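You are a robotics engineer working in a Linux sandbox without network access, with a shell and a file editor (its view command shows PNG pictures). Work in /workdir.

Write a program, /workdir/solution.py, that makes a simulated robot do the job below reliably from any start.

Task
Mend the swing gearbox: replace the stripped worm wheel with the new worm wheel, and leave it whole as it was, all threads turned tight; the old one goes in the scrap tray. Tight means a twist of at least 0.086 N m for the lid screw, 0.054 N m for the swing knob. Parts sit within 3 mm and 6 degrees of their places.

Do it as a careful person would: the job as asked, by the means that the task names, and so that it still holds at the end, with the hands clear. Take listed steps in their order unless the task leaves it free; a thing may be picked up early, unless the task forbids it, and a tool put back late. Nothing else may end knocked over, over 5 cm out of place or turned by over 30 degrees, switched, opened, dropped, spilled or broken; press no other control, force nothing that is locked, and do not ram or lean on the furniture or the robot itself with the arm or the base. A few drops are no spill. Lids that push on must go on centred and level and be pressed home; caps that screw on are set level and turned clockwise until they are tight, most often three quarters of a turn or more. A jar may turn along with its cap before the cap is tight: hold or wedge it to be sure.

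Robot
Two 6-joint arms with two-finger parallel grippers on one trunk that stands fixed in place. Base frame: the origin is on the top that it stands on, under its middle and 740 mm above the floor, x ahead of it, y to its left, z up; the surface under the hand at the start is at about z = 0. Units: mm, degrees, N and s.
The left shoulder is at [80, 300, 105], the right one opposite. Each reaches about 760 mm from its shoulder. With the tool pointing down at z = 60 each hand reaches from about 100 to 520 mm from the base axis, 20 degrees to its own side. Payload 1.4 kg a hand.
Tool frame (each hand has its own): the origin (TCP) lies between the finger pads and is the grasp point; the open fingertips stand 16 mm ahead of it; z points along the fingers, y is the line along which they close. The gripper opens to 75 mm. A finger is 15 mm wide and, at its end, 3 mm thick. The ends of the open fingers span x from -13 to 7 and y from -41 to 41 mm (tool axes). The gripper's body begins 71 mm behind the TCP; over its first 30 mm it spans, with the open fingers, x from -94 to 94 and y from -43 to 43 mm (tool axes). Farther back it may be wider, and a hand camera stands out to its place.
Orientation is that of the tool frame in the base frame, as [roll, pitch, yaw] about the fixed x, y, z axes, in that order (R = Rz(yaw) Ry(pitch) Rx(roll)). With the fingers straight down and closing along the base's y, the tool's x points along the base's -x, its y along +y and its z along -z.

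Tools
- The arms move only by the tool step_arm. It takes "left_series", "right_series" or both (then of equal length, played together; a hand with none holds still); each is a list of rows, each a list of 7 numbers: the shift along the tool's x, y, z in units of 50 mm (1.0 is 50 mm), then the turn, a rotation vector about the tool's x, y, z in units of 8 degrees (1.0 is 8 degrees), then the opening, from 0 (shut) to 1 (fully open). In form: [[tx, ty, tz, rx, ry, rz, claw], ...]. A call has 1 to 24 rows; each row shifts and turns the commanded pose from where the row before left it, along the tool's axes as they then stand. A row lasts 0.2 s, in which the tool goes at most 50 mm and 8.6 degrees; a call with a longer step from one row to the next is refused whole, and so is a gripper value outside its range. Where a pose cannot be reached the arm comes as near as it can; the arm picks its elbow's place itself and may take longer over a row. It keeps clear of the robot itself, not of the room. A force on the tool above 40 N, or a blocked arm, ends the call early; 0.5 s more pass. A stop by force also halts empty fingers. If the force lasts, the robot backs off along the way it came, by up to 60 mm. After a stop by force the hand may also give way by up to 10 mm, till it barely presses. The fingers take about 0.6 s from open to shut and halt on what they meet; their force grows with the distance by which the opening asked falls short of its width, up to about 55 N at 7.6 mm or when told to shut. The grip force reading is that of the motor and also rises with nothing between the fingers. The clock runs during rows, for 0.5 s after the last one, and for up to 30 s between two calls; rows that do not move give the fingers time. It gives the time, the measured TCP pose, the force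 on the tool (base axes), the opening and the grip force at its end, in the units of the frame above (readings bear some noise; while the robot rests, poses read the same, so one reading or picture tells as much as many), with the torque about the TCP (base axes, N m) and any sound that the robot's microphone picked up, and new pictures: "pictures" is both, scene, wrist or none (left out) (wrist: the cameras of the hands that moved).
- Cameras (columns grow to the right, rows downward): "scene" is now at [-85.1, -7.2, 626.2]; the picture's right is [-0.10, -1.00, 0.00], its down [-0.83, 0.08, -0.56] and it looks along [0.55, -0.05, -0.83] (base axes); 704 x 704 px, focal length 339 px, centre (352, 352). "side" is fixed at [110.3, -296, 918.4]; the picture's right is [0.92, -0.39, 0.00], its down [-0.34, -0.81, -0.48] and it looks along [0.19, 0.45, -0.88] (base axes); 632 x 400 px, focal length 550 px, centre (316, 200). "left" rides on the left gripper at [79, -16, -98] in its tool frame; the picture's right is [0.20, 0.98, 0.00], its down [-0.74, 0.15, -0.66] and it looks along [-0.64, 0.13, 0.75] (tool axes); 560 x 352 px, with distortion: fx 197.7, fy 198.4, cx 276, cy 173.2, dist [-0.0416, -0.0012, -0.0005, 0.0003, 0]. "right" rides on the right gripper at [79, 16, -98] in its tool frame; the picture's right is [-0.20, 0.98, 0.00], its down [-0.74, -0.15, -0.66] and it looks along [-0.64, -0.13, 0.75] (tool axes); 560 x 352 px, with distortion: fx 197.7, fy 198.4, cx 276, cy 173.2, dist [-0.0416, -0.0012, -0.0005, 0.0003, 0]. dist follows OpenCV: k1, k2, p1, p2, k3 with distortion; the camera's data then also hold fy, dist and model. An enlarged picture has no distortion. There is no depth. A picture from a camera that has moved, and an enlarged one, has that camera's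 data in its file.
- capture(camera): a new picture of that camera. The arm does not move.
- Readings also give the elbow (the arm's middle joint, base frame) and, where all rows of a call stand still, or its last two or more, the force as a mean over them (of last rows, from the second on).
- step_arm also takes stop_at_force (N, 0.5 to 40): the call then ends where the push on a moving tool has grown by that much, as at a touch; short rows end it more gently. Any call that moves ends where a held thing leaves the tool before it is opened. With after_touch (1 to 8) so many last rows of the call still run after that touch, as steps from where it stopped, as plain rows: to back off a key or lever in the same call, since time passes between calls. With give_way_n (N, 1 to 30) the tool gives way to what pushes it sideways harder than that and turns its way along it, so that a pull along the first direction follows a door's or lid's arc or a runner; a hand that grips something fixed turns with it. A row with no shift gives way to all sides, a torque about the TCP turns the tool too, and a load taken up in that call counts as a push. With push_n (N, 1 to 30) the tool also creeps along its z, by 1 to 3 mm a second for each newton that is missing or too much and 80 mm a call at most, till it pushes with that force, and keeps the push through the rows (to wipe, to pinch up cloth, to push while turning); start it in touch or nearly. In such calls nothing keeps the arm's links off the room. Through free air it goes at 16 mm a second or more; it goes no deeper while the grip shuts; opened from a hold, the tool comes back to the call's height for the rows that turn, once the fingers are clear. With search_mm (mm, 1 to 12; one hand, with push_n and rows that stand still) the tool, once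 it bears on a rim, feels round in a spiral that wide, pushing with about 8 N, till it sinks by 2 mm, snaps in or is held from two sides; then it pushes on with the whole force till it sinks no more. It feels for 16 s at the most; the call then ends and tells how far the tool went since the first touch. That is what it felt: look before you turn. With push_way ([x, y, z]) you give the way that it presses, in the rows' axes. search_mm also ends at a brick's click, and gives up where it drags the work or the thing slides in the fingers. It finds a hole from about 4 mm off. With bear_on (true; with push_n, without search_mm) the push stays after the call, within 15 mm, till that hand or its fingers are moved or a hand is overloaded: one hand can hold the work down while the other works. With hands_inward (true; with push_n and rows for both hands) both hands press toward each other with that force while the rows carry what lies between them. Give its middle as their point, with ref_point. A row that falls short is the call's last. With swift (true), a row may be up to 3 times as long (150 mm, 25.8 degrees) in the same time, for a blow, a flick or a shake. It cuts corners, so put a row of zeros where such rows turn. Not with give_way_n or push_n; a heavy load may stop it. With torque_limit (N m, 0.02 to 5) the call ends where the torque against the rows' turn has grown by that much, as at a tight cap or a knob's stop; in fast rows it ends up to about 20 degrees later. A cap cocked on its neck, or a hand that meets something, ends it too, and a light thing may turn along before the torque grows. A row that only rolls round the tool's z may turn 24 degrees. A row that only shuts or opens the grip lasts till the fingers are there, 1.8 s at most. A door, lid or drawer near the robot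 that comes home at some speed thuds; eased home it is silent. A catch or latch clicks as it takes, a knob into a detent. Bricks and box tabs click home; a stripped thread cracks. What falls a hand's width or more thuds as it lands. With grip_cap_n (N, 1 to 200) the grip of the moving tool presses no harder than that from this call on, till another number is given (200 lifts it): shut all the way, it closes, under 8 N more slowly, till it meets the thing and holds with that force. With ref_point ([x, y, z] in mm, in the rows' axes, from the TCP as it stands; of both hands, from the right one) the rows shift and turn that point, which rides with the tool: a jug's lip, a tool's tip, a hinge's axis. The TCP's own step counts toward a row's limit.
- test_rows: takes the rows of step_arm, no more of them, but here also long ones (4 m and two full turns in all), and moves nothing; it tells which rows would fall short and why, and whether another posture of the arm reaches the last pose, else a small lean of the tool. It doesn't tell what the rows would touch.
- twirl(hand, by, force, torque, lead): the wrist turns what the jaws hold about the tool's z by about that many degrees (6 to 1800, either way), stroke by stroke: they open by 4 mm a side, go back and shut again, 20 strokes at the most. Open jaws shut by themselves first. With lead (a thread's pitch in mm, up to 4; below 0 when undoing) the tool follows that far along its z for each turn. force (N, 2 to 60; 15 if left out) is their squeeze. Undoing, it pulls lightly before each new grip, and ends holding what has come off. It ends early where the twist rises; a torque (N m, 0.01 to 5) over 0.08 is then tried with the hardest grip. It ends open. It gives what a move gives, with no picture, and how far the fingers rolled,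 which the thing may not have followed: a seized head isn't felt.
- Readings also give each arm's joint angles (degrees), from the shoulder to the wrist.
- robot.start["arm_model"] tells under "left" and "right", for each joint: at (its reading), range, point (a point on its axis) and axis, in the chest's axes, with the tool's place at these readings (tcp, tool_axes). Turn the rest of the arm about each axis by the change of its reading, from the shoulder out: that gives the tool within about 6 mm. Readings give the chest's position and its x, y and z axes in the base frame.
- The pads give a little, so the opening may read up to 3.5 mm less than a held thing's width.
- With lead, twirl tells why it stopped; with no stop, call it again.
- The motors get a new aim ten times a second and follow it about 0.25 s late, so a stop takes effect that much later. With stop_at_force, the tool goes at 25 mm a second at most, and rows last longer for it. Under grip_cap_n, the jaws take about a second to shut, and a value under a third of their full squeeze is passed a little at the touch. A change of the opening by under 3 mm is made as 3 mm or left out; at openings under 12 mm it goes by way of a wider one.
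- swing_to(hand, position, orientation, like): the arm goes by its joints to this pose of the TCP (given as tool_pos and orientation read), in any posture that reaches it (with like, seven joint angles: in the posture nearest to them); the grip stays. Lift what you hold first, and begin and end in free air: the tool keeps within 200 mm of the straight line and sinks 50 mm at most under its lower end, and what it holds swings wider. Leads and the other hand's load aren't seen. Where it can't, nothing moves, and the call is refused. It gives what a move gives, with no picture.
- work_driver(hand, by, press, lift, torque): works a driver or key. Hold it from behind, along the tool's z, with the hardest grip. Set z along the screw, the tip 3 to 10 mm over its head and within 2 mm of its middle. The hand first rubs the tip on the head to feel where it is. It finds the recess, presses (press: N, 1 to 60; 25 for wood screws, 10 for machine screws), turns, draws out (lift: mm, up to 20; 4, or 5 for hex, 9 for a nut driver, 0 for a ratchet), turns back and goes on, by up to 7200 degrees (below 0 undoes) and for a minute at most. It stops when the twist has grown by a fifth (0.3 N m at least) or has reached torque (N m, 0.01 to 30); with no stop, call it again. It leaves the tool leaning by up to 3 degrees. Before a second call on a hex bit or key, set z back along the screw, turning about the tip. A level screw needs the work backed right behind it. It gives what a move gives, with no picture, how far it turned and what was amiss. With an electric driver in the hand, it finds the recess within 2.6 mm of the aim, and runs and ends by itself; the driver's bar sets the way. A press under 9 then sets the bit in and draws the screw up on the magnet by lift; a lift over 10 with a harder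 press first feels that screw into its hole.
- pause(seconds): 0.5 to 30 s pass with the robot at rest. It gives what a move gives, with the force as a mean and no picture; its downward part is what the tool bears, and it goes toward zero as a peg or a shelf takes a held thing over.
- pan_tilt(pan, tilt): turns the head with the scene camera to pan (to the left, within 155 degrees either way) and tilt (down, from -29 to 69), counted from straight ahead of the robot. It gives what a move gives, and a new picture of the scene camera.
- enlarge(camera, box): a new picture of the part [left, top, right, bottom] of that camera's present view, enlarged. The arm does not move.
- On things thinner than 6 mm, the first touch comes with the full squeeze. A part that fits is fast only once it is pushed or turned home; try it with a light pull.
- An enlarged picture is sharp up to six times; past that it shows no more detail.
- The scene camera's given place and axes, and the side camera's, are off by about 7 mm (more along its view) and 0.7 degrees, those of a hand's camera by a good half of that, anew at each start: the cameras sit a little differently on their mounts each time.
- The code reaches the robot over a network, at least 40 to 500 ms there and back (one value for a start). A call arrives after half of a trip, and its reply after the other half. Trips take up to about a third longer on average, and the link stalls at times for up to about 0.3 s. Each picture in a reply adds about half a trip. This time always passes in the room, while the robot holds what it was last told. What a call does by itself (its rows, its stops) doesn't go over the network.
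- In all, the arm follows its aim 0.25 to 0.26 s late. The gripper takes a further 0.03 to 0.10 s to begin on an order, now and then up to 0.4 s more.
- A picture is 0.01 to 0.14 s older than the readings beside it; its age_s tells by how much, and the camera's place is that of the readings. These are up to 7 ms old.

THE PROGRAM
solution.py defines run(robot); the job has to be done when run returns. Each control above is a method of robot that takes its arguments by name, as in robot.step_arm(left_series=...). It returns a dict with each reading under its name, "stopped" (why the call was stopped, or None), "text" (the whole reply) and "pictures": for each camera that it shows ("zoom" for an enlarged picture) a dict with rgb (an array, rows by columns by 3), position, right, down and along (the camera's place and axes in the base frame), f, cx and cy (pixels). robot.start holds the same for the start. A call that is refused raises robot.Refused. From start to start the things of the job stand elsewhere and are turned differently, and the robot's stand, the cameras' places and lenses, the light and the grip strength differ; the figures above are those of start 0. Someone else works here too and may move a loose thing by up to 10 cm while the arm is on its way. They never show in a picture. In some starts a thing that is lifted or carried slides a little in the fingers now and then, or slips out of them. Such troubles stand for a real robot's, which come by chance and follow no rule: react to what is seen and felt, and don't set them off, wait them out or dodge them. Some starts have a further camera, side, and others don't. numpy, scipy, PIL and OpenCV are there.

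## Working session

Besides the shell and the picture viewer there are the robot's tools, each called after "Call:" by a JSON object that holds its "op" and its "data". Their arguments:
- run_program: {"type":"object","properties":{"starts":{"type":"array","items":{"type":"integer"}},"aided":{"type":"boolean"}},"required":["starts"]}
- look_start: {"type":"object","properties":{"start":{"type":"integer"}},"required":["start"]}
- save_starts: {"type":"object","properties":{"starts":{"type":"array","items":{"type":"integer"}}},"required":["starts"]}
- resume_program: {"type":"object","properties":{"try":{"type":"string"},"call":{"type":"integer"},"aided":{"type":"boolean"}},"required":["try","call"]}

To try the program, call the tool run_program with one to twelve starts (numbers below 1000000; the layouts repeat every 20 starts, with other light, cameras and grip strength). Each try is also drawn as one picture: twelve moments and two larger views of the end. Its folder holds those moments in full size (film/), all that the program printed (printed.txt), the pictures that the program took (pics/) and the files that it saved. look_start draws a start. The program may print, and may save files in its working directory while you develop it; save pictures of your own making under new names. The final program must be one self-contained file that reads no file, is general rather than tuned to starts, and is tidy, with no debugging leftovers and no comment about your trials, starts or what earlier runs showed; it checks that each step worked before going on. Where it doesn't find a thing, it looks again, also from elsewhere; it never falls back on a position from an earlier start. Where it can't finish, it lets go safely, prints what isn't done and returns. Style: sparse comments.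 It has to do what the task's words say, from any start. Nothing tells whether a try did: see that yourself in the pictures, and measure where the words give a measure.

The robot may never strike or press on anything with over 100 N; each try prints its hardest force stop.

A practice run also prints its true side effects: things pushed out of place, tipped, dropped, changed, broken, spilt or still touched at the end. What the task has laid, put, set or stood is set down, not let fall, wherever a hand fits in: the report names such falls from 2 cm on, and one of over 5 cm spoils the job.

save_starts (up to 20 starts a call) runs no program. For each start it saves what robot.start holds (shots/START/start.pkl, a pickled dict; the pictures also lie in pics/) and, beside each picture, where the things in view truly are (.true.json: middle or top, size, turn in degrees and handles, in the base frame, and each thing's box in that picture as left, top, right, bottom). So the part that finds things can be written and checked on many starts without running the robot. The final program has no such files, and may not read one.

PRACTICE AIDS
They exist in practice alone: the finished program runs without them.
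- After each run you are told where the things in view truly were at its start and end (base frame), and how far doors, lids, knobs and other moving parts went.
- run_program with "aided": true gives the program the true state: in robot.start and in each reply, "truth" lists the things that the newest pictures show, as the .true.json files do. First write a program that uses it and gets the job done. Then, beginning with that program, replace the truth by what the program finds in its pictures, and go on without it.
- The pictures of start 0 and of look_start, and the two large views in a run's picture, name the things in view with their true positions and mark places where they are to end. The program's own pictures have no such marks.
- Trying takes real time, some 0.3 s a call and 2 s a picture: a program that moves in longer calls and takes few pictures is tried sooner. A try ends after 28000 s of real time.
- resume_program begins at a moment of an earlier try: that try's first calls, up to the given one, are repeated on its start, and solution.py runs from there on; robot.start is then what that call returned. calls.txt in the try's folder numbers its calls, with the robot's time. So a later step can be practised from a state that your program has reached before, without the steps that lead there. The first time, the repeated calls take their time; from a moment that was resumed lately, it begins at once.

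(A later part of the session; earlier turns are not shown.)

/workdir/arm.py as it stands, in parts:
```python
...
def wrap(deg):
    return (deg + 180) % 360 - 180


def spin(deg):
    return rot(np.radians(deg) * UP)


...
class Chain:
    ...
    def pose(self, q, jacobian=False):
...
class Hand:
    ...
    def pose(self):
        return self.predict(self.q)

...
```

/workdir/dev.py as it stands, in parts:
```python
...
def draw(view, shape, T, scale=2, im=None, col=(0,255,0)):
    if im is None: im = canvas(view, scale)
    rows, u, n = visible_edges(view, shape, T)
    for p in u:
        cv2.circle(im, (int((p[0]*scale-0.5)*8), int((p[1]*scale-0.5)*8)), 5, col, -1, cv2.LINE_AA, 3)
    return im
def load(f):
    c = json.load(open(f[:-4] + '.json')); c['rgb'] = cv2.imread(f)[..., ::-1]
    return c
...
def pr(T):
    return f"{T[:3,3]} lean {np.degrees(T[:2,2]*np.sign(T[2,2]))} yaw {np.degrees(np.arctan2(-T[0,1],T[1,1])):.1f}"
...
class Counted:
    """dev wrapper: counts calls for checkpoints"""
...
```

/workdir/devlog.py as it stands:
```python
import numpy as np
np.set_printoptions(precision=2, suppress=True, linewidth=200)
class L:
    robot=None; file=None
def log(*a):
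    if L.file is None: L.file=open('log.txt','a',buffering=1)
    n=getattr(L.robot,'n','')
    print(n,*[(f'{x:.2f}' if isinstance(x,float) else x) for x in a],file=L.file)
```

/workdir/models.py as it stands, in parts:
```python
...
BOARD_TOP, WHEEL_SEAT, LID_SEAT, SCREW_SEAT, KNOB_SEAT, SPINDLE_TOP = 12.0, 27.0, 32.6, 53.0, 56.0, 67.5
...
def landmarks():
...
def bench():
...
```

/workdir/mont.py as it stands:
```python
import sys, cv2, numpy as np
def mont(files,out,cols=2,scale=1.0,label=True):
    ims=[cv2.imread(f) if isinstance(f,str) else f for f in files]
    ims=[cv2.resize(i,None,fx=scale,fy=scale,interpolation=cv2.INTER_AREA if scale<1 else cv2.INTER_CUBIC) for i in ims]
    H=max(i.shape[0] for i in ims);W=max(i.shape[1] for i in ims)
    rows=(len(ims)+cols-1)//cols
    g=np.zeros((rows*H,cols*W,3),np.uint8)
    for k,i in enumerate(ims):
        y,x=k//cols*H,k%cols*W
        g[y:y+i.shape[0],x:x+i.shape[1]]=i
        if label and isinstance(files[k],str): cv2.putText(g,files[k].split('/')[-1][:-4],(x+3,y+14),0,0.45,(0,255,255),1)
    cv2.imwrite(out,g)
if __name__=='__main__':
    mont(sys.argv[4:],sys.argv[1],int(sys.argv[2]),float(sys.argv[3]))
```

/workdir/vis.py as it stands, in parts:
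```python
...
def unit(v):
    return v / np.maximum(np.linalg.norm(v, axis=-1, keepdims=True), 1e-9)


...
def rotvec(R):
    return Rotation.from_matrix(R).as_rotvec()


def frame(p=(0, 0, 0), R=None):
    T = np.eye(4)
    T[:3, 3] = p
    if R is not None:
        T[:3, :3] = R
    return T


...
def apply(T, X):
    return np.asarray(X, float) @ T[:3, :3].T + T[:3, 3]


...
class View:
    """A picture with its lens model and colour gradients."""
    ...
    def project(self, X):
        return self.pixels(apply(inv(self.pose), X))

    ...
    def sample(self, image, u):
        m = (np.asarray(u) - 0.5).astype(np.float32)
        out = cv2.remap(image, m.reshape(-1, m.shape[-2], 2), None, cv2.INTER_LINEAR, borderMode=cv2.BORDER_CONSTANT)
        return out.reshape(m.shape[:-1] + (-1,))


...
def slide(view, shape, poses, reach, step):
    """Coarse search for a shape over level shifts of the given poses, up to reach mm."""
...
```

```bash
cd /workdir && cat > survey.py <<'E'
from arm import *


def shades(rgb):
    """Masks of the colours that the job's things have."""
    r, g, b = np.moveaxis(rgb + 1.0, -1, 0)
    wood = (b < 0.8 * r) & (g > 0.62 * r) & (g < 0.93 * r) & (r > 60)
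    red = (g < 0.58 * r) & (b < 0.6 * r) & (b > 0.78 * g) & (r > 60)
    light = np.median(r[wood]) if wood.any() else 180.0
    return {"wood": wood, "red": red,
            "white": (np.minimum(r, b) > 0.92 * light) & (b > 0.85 * r),
            "slate": (b > 0.9 * r) & (g < 1.12 * r) & (g > 0.3 * light) & (g < 0.72 * light),
            "black": (b > 0.8 * r) & (np.maximum(r, g) < 0.33 * light)}


def top_view(view, z, x, y, step):
    """The picture laid out on a level plane, and the places of its cells."""
    X = np.stack(np.meshgrid(np.arange(*x, step), np.arange(*y, step), [z], indexing="ij"), -1)[:, :, 0]
    return X, view.sample(view.image, view.project(X))


def outline(X, mask):
    """Middle, size and yaw of the largest patch, with its longer side as y."""
    n, labels, stats, _ = cv2.connectedComponentsWithStats(mask.astype(np.uint8))
    if n < 2:
        return None
    middle, size, yaw = cv2.minAreaRect(X[labels == 1 + stats[1:, 4].argmax()][:, :2].astype(np.float32))
    return vec(*middle), sorted(size), wrap(2 * (yaw + 90 * (size[0] > size[1]))) / 2


def zoom_box(view, X, least):
    """The part of a picture that holds the points X, in the picture's own proportions."""
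    u, full = view.project(X), vec(view.w, view.h)
    half = full / 2 * np.clip(((u.max(0) - u.min(0)) / full).max(), least, 1)
    middle = np.clip((u.max(0) + u.min(0)) / 2, half, full - half)
    return [float(v) for v in (*(middle - half), *(middle + half))]


def cube(p, half):
    return np.asarray(p) + np.array([(a, b, c) for a in (-1, 1) for b in (-1, 1) for c in (-1, 1)]) * half


def board_in(view):
    """Rough pose of the board in a picture from the head."""
    X, rgb = top_view(view, BOARD_TOP, (50, 620), (-550, 550), 2.5)
    patch = outline(X, cv2.morphologyEx(shades(rgb)["wood"].astype(np.uint8), cv2.MORPH_OPEN, np.ones((3, 3))))
    if patch is None or not 200 < patch[1][0] < 290:
        return None
    T = frame((*patch[0], 0), spin(patch[2])) @ frame((-45, 0, 0))
    T = slide(view, landmarks(), [T], max(12, (520 - patch[1][1]) / 2), 3)[0]
    return fit(view, landmarks(), T, (8, 8, 8, 0.7, 0.7, 2))[0]


class Head:
    """The scene camera, placed in the board's frame by what it sees of the board."""

    def __init__(self, robot):
        self.robot, self.board, self.wide = robot, None, None

    def find_board(self, picture):
        wide = View(picture)
        T = board_in(wide)
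        if T is None:
            return False
        wide.pose = inv(T) @ wide.told
        self.wide = wide
        view = self.zoom(cube((45, 0, 12), (130, 260, 0)))
        S, share, _ = fit(view, bench(), np.eye(4), (3, 3, 3, 0.5, 0.5, 0.5))
        log('board', share)
        if share < 0.55:
            return False
        wide.pose = inv(S) @ wide.pose
        T = wide.told @ inv(wide.pose)
        along = unit(T[:3, 3] - wide.told[:3, 3])
        self.board = frame(T[:3, 3] - along * T[2, 3] / along[2], spin(np.degrees(rotvec(T[:3, :3])[2])))
        return True

    def zoom(self, X):
        view = View(self.robot.enlarge(camera="scene", box=zoom_box(self.wide, X, 1 / 6))["pictures"]["zoom"])
        view.pose = self.wide.pose @ inv(self.wide.told) @ view.told
        return view
E
cat > solution.py <<'E'
import sys
sys.path.insert(0,'/workdir')
from survey import *
from dev import *
def run(real):
    robot=Counted(real); head=Head(robot)
    ok=head.find_board(robot.start['pictures']['scene'])
    tr={t['name']:t for t in robot.start['truth']}
    print(ok,pr(head.board) if ok else '',tr['gearbox lid']['centre'])
    vs=[head.zoom(cube((45,0,12),(200,330,0)))]
    for n in ('new worm wheel','scrap tray','gearbox lid'):
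        vs.append(head.zoom(cube(apply(inv(head.board),tr[n]['centre']),60)))
    for v in vs+[head.wide]: v.slopes={}; v.image=v.level=None
    pickle.dump((head.board,head.wide,vs,tr),open('sv.pkl','wb'))
E
cat > t18.py <<'E'
from dev import *
from survey import *
import glob,time
for s in range(20):
    st=pickle.load(open(f'shots/{s}/start.pkl','rb')); v=View(st['pictures']['scene'])
    T=json.load(open(glob.glob(f'shots/{s}/pics/*scene.true.json')[0]))['things']
    d={t['name']:np.array(t['centre']) for t in T if 'centre' in t}
    t=time.time(); B=board_in(v)
    print(s,None if B is None else (B[:3,3]-d['gearbox lid']*[1,1,0],np.degrees(rotvec(B[:3,:3]))),round(time.time()-t,2))
E
python3 t18.py
```

```text
0 (array([ 3.73,  0.06, -0.8 ]), array([-0.04,  0.42, -0.39])) 0.03
1 (array([14.89, -8.67,  8.01]), array([-0.37, -0.57, -0.17])) 0.02
2 (array([8.87, 1.45, 1.96]), array([ 0.2 , -0.52, -0.58])) 0.02
3 (array([-8.26,  3.35,  1.57]), array([-0.21,  0.59,  0.28])) 0.02
4 (array([-18.8 ,  -6.52,   9.4 ]), array([-0.33,  0.84,  0.33])) 0.03
5 (array([15.25,  0.51, -4.44]), array([ 0.05, -0.31, -0.64])) 0.02
6 (array([0.48, 8.22, 7.57]), array([-0.1 ,  0.22, -0.22])) 0.03
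7 (array([ -8.73,  -6.95, -13.81]), array([ 0.01,  0.76, -0.35])) 0.03
8 (array([-15.28,  -7.37,   5.49]), array([-0.23,  0.48,  0.01])) 0.02
9 (array([ 2.2 ,  6.37, -4.8 ]), array([0.31, 0.  , 0.08])) 0.02
10 (array([8.98, 8.11, 4.5 ]), array([-0.41, -0.56,  0.94])) 0.02
11 (array([-9.84,  4.79, -8.37]), array([-0.27,  0.6 , -0.89])) 0.02
12 (array([-0.71, -0.22,  4.43]), array([-0.13,  0.08, -0.34])) 0.02
13 (array([ -9.02, -11.12,  -1.37]), array([-0.19,  0.34, -0.94])) 0.02
14 (array([ 5.18, -5.04,  9.49]), array([-0.39, -0.02,  0.02])) 0.03
15 (array([-2.88, 16.72, -2.7 ]), array([ 0.24, -0.19,  0.56])) 0.03
16 (array([-2.88,  3.46,  3.11]), array([-0.02,  0.45,  0.56])) 0.03
17 (array([-8.38, -1.04,  8.56]), array([-0.45,  0.4 ,  0.17])) 0.03
18 (array([-0.2 , -2.52, -7.18]), array([-0.08,  0.64,  0.04])) 0.03
19 (array([-4.59,  6.66,  0.81]), array([-0.26,  0.36,  0.22])) 0.03
```

```bash
cd /workdir && python3 - <<'E'
s=open('survey.py').read()
old=s[s.index("        T = wide.told @ inv(wide.pose)"):s.index("        return True\n\n    def zoom")]
new='''        R = spin(np.degrees(rotvec(wide.told[:3, :3] @ wide.pose[:3, :3].T)[2]))
        self.board = frame((wide.told[:3, 3] - R @ wide.pose[:3, 3]) * [1, 1, 0], R)
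'''
open('survey.py','w').write(s.replace(old,new))
E
```

```text
(no output)
```

Call:
{"op": "run_program", "data": {"starts": [0,1,4,5,8,9,11,13], "aided": true}}

```text
start 0: the program ran to its end; ended at 2 s after 5 calls; force stops 0; side effects: none; picture: runs/024_start0/film.png
truly, at the start (base frame, mm): new worm wheel middle [198.0, -11.0, 23.0], turned 170.0 degrees; gearbox lid middle [270.0, 5.0, 43.0], turned -90.0 degrees; lid screw middle [270.0, -33.0, 55.0], turned -90.0 degrees; swing knob middle [267.0, 29.0, 69.0], turned -90.0 degrees; scrap top [373.0, 68.0, 16.0], turned 143.0 degrees; scrap tray middle [373.0, 68.0, 23.0], turned 143.0 degrees; gearbox housing middle [270.0, 12.0, 40.0], turned -90.0 degrees; gearbox board middle [315.0, 5.0, 13.0], turned -90.0 degrees; gearbox leaflet middle [595.0, 5.0, 133.0], turned -90.0 degrees
truly, at the end (base frame, mm): new worm wheel middle [198.0, -11.0, 23.0], turned 170.0 degrees; gearbox lid middle [270.0, 5.0, 43.0], turned -90.0 degrees; lid screw middle [270.0, -33.0, 55.0], turned -90.0 degrees; swing knob middle [267.0, 29.0, 69.0], turned -90.0 degrees; scrap top [373.0, 68.0, 16.0], turned 143.0 degrees; scrap tray middle [373.0, 68.0, 23.0], turned 143.0 degrees; gearbox housing middle [270.0, 12.0, 40.0], turned -90.0 degrees; gearbox board middle [315.0, 5.0, 13.0], turned -90.0 degrees; gearbox leaflet middle [595.0, 5.0, 133.0], turned -90.0 degrees
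True [278.61   5.63   0.  ] lean [0. 0.] yaw -0.4 [270.0, 5.0, 43.0]

start 1: the program ran to its end; ended at 1 s after 5 calls; force stops 0; side effects: none; picture: runs/024_start1/film.png
truly, at the start (base frame, mm): new worm wheel middle [303.0, 138.0, 23.0], turned -99.0 degrees; gearbox lid middle [270.0, -95.0, 43.0], turned -90.0 degrees; lid screw middle [270.0, -133.0, 55.0], turned -90.0 degrees; swing knob middle [267.0, -71.0, 69.0], turned -90.0 degrees; scrap top [373.0, -34.0, 16.0], turned -31.0 degrees; gearbox board middle [315.0, -95.0, 13.0], turned -90.0 degrees; gearbox housing middle [270.0, -88.0, 40.0], turned -90.0 degrees; gearbox leaflet middle [595.0, -95.0, 133.0], turned -90.0 degrees; scrap tray middle [373.0, -34.0, 23.0], turned -31.0 degrees
truly, at the end (base frame, mm): new worm wheel middle [303.0, 138.0, 23.0], turned -99.0 degrees; gearbox lid middle [270.0, -95.0, 43.0], turned -90.0 degrees; lid screw middle [270.0, -133.0, 55.0], turned -90.0 degrees; swing knob middle [267.0, -71.0, 69.0], turned -90.0 degrees; scrap top [373.0, -34.0, 16.0], turned -31.0 degrees; gearbox board middle [315.0, -95.0, 13.0], turned -90.0 degrees; gearbox housing middle [270.0, -88.0, 40.0], turned -90.0 degrees; gearbox leaflet middle [595.0, -95.0, 133.0], turned -90.0 degrees; scrap tray middle [373.0, -34.0, 23.0], turned -31.0 degrees
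True [ 277.05 -100.18    0.  ] lean [0. 0.] yaw -0.2 [270.0, -95.0, 43.0]

start 4: the program ran to its end; ended at 3 s after 5 calls; force stops 0; side effects: none; picture: runs/024_start4/film.png
truly, at the start (base frame, mm): new worm wheel middle [262.0, -40.0, 23.0], turned 175.0 degrees; gearbox lid middle [270.0, -145.0, 43.0], turned -90.0 degrees; lid screw middle [270.0, -183.0, 55.0], turned -90.0 degrees; swing knob middle [267.0, -121.0, 69.0], turned -90.0 degrees; scrap top [375.0, 25.0, 16.0], turned -90.0 degrees; gearbox board middle [315.0, -145.0, 13.0], turned -90.0 degrees; gearbox housing middle [270.0, -138.0, 40.0], turned -90.0 degrees; gearbox leaflet middle [595.0, -145.0, 133.0], turned -90.0 degrees; scrap tray middle [375.0, 25.0, 23.0], turned -90.0 degrees
truly, at the end (base frame, mm): new worm wheel middle [262.0, -40.0, 23.0], turned 175.0 degrees; gearbox lid middle [270.0, -145.0, 43.0], turned -90.0 degrees; lid screw middle [270.0, -183.0, 55.0], turned -90.0 degrees; swing knob middle [267.0, -121.0, 69.0], turned -90.0 degrees; scrap top [375.0, 25.0, 16.0], turned -90.0 degrees; gearbox board middle [315.0, -145.0, 13.0], turned -90.0 degrees; gearbox housing middle [270.0, -138.0, 40.0], turned -90.0 degrees; gearbox leaflet middle [595.0, -145.0, 133.0], turned -90.0 degrees; scrap tray middle [375.0, 25.0, 23.0], turned -90.0 degrees
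True [ 261.04 -149.23    0.  ] lean [0. 0.] yaw 0.3 [270.0, -145.0, 43.0]

start 5: the program ran to its end; ended at 2 s after 5 calls; force stops 0; side effects: none; picture: runs/024_start5/film.png
truly, at the start (base frame, mm): new worm wheel middle [186.0, 71.0, 18.0], turned -29.0 degrees; gearbox lid middle [270.0, 5.0, 43.0], turned -90.0 degrees; lid screw middle [270.0, -33.0, 55.0], turned -90.0 degrees; swing knob middle [267.0, 29.0, 69.0], turned -90.0 degrees; scrap top [375.0, 175.0, 16.0], turned -90.0 degrees; scrap tray middle [375.0, 175.0, 23.0], turned -90.0 degrees; gearbox housing middle [270.0, 12.0, 40.0], turned -90.0 degrees; gearbox board middle [315.0, 5.0, 13.0], turned -90.0 degrees; gearbox leaflet middle [595.0, 5.0, 133.0], turned -90.0 degrees
truly, at the end (base frame, mm): new worm wheel middle [186.0, 71.0, 18.0], turned -29.0 degrees; gearbox lid middle [270.0, 5.0, 43.0], turned -90.0 degrees; lid screw middle [270.0, -33.0, 55.0], turned -90.0 degrees; swing knob middle [267.0, 29.0, 69.0], turned -90.0 degrees; scrap top [375.0, 175.0, 16.0], turned -90.0 degrees; scrap tray middle [375.0, 175.0, 23.0], turned -90.0 degrees; gearbox housing middle [270.0, 12.0, 40.0], turned -90.0 degrees; gearbox board middle [315.0, 5.0, 13.0], turned -90.0 degrees; gearbox leaflet middle [595.0, 5.0, 133.0], turned -90.0 degrees
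True [278.79   3.45  -0.  ] lean [0. 0.] yaw -0.7 [270.0, 5.0, 43.0]

start 8: the program ran to its end; ended at 1 s after 5 calls; force stops 0; side effects: none; picture: runs/024_start8/film.png
truly, at the start (base frame, mm): new worm wheel middle [291.0, -105.0, 23.0], turned 173.0 degrees; gearbox lid middle [220.0, -45.0, 43.0], turned -90.0 degrees; lid screw middle [220.0, -83.0, 55.0], turned -90.0 degrees; swing knob middle [217.0, -21.0, 69.0], turned -90.0 degrees; scrap top [321.0, 74.0, 16.0], turned -106.0 degrees; gearbox leaflet middle [545.0, -45.0, 133.0], turned -90.0 degrees; gearbox board middle [265.0, -45.0, 13.0], turned -90.0 degrees; scrap tray middle [321.0, 74.0, 23.0], turned -106.0 degrees; gearbox housing middle [220.0, -38.0, 40.0], turned -90.0 degrees
truly, at the end (base frame, mm): new worm wheel middle [291.0, -105.0, 23.0], turned 173.0 degrees; gearbox lid middle [220.0, -45.0, 43.0], turned -90.0 degrees; lid screw middle [220.0, -83.0, 55.0], turned -90.0 degrees; swing knob middle [217.0, -21.0, 69.0], turned -90.0 degrees; scrap top [321.0, 74.0, 16.0], turned -106.0 degrees; gearbox leaflet middle [545.0, -45.0, 133.0], turned -90.0 degrees; gearbox board middle [265.0, -45.0, 13.0], turned -90.0 degrees; scrap tray middle [321.0, 74.0, 23.0], turned -106.0 degrees; gearbox housing middle [220.0, -38.0, 40.0], turned -90.0 degrees
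True [208.64 -50.24   0.  ] lean [0. 0.] yaw -0.0 [220.0, -45.0, 43.0]

start 9: the program ran to its end; ended at 2 s after 5 calls; force stops 0; side effects: none; picture: runs/024_start9/film.png
truly, at the start (base frame, mm): new worm wheel middle [223.0, -33.0, 23.0], turned -128.0 degrees; gearbox lid middle [270.0, -145.0, 43.0], turned -90.0 degrees; lid screw middle [270.0, -183.0, 55.0], turned -90.0 degrees; swing knob middle [267.0, -121.0, 69.0], turned -90.0 degrees; scrap top [371.0, 1.0, 16.0], turned 70.0 degrees; gearbox board middle [315.0, -145.0, 13.0], turned -90.0 degrees; gearbox housing middle [270.0, -138.0, 40.0], turned -90.0 degrees; gearbox leaflet middle [595.0, -145.0, 133.0], turned -90.0 degrees; scrap tray middle [371.0, 1.0, 23.0], turned 70.0 degrees
truly, at the end (base frame, mm): new worm wheel middle [223.0, -33.0, 23.0], turned -128.0 degrees; gearbox lid middle [270.0, -145.0, 43.0], turned -90.0 degrees; lid screw middle [270.0, -183.0, 55.0], turned -90.0 degrees; swing knob middle [267.0, -121.0, 69.0], turned -90.0 degrees; scrap top [371.0, 1.0, 16.0], turned 70.0 degrees; gearbox board middle [315.0, -145.0, 13.0], turned -90.0 degrees; gearbox housing middle [270.0, -138.0, 40.0], turned -90.0 degrees; gearbox leaflet middle [595.0, -145.0, 133.0], turned -90.0 degrees; scrap tray middle [371.0, 1.0, 23.0], turned 70.0 degrees
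True [ 271.99 -142.48   -0.  ] lean [0. 0.] yaw 0.0 [270.0, -145.0, 43.0]

start 11: the program ran to its end; ended at 1 s after 5 calls; force stops 0; side effects: none; picture: runs/024_start11/film.png
truly, at the start (base frame, mm): new worm wheel middle [200.0, 3.0, 23.0], turned 131.0 degrees; gearbox lid middle [270.0, -45.0, 43.0], turned -90.0 degrees; lid screw middle [270.0, -83.0, 55.0], turned -90.0 degrees; swing knob middle [267.0, -21.0, 69.0], turned -90.0 degrees; scrap top [375.0, 125.0, 16.0], turned -90.0 degrees; scrap tray middle [375.0, 125.0, 23.0], turned -90.0 degrees; gearbox board middle [315.0, -45.0, 13.0], turned -90.0 degrees; gearbox housing middle [270.0, -38.0, 40.0], turned -90.0 degrees; gearbox leaflet middle [595.0, -45.0, 133.0], turned -90.0 degrees
truly, at the end (base frame, mm): new worm wheel middle [200.0, 3.0, 23.0], turned 131.0 degrees; gearbox lid middle [270.0, -45.0, 43.0], turned -90.0 degrees; lid screw middle [270.0, -83.0, 55.0], turned -90.0 degrees; swing knob middle [267.0, -21.0, 69.0], turned -90.0 degrees; scrap top [375.0, 125.0, 16.0], turned -90.0 degrees; scrap tray middle [375.0, 125.0, 23.0], turned -90.0 degrees; gearbox board middle [315.0, -45.0, 13.0], turned -90.0 degrees; gearbox housing middle [270.0, -38.0, 40.0], turned -90.0 degrees; gearbox leaflet middle [595.0, -45.0, 133.0], turned -90.0 degrees
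True [265.79 -40.41  -0.  ] lean [0. 0.] yaw -0.9 [270.0, -45.0, 43.0]

start 13: the program ran to its end; ended at 1 s after 5 calls; force stops 0; side effects: none; picture: runs/024_start13/film.png
truly, at the start (base frame, mm): new worm wheel middle [229.0, 131.0, 23.0], turned -104.0 degrees; gearbox lid middle [270.0, -95.0, 43.0], turned -90.0 degrees; lid screw middle [270.0, -133.0, 55.0], turned -90.0 degrees; swing knob middle [267.0, -71.0, 69.0], turned -90.0 degrees; scrap top [375.0, 75.0, 16.0], turned -90.0 degrees; scrap tray middle [375.0, 75.0, 23.0], turned -90.0 degrees; gearbox board middle [315.0, -95.0, 13.0], turned -90.0 degrees; gearbox housing middle [270.0, -88.0, 40.0], turned -90.0 degrees; gearbox leaflet middle [595.0, -95.0, 133.0], turned -90.0 degrees
truly, at the end (base frame, mm): new worm wheel middle [229.0, 131.0, 23.0], turned -104.0 degrees; gearbox lid middle [270.0, -95.0, 43.0], turned -90.0 degrees; lid screw middle [270.0, -133.0, 55.0], turned -90.0 degrees; swing knob middle [267.0, -71.0, 69.0], turned -90.0 degrees; scrap top [375.0, 75.0, 16.0], turned -90.0 degrees; scrap tray middle [375.0, 75.0, 23.0], turned -90.0 degrees; gearbox board middle [315.0, -95.0, 13.0], turned -90.0 degrees; gearbox housing middle [270.0, -88.0, 40.0], turned -90.0 degrees; gearbox leaflet middle [595.0, -95.0, 133.0], turned -90.0 degrees
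True [ 263.98 -106.59   -0.  ] lean [0. 0.] yaw -0.9 [270.0, -95.0, 43.0]
```

```bash
cd /workdir && cat > t19.py <<'E'
from dev import *
from survey import *
from mont import mont
def revive(v):
    v.image=v.rgb.astype(np.float32); v.level=cv2.GaussianBlur(v.image,(0,0),2.5)+12; return v
if __name__=='__main__':
  ims=[]
  for s in (0,4,5,11):
    B,wide,vs,tr=pickle.load(open(f'runs/024_start{s}/sv.pkl','rb'))
    v=revive(vs[0])
    X,rgb=top_view(v,25,(-170,260),(-350,350),1.5)
    m=shades(rgb); o=np.zeros(rgb.shape,np.uint8)
    for k,c in (('wood',(0,80,130)),('red',(0,0,255)),('white',(255,255,255)),('slate',(255,100,0)),('black',(0,255,0))): o[m[k]]=c
    ims+=[rgb[::-1,::-1,::-1].astype(np.uint8).copy(),o[::-1,::-1].copy(),cv2.resize(draw(revive(vs[1]),bench(),np.eye(4),1),(287,287))]
    print(open(f'runs/024_start{s}/log.txt').read())
  mont(ims,'pics/a.png',3,1.0)
E
python3 t19.py
```

```text
1 board 0.89

1 board 0.90

1 board 0.94

1 board 0.88
```

View /workdir/pics/a.png

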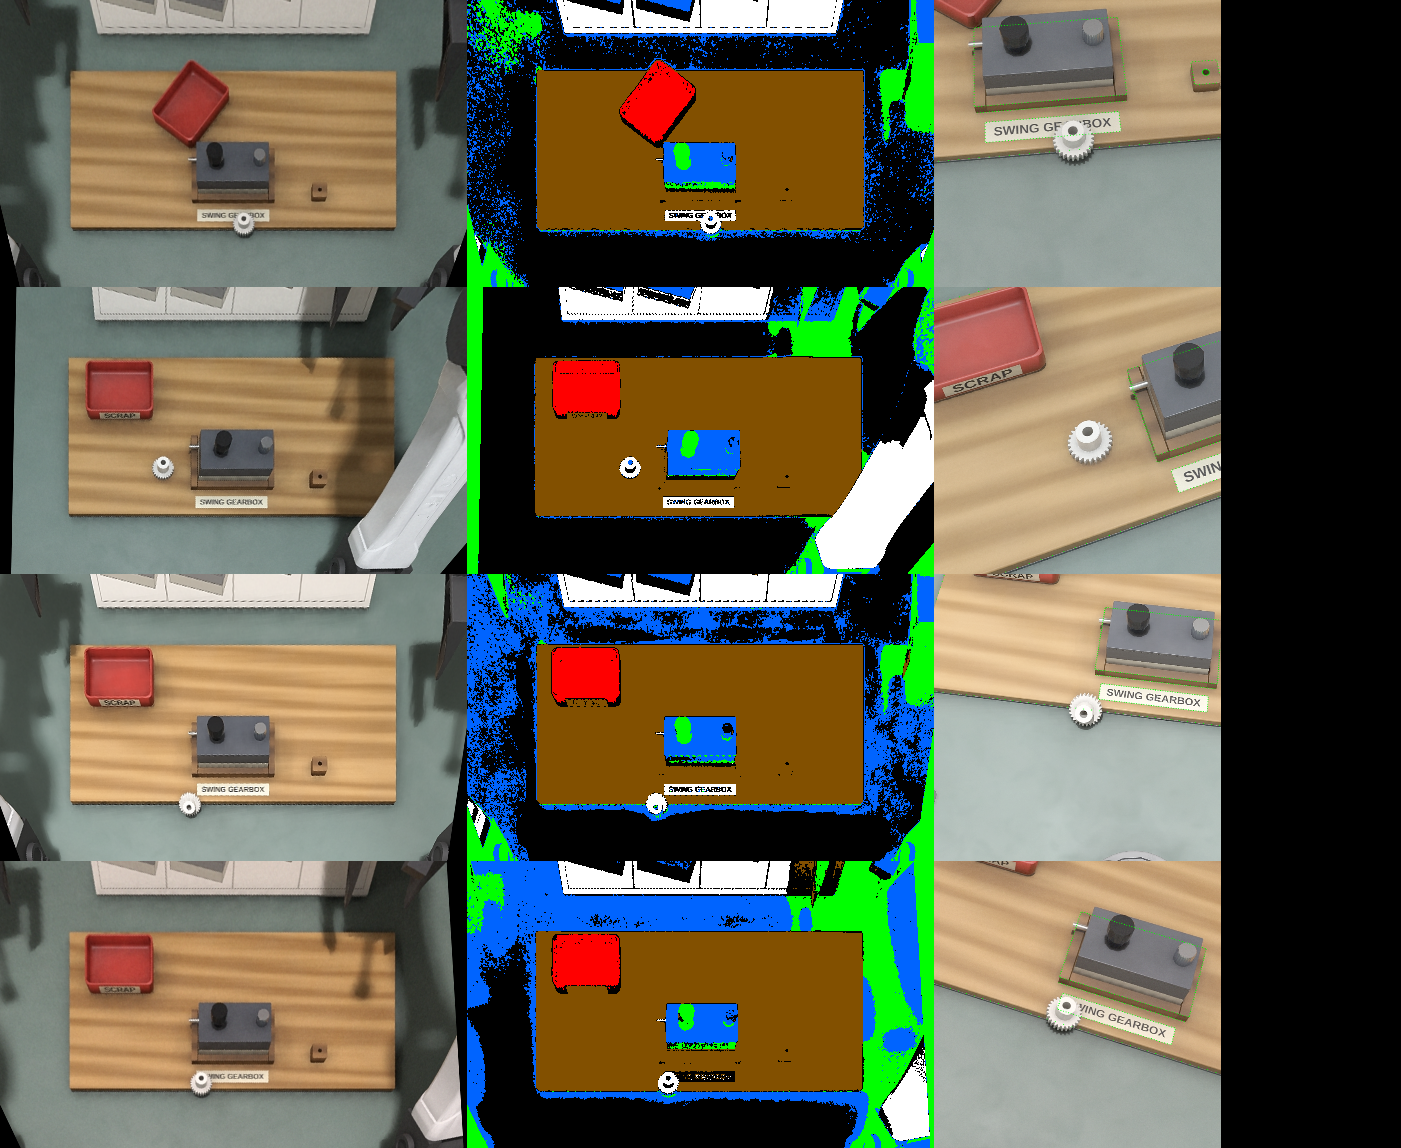

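```bash
cd /workdir && python3 - <<'E'
import pickle,numpy as np
np.set_printoptions(precision=1,suppress=True,linewidth=200)
a=np.array([[*st['left_tool_pos'],*st['right_tool_pos'],*st['chest position']] for st in (pickle.load(open(f'shots/{s}/start.pkl','rb')) for s in range(20))])
print(a.min(0),a.max(0))
st=pickle.load(open('shots/0/start.pkl','rb')); print(st['arm_model']['right']['range'],st['arm_model']['left']['range'])
E
python3 mont.py pics/a.png 4 0.5 shots/{0,4,9,11,15,17,18,13}/pics/000_scene.png
```

```text
[ 395.3  293.5  104.3  307.1 -295.2  121.6   -0.3   -0.2  104.8] [ 398.5  295.   143.7  398.7 -219.1  132.7    0.2    0.2  105.2]
[[-148.0, 173.0], [-88.0, 118.0], [0.0, 0.0], [2.0, 175.0], [-88.0, 88.0], [2.0, 178.0], [-118.0, 118.0]] [[-148.0, 173.0], [-88.0, 118.0], [0.0, 0.0], [2.0, 175.0], [-88.0, 88.0], [2.0, 178.0], [-118.0, 118.0]]
```

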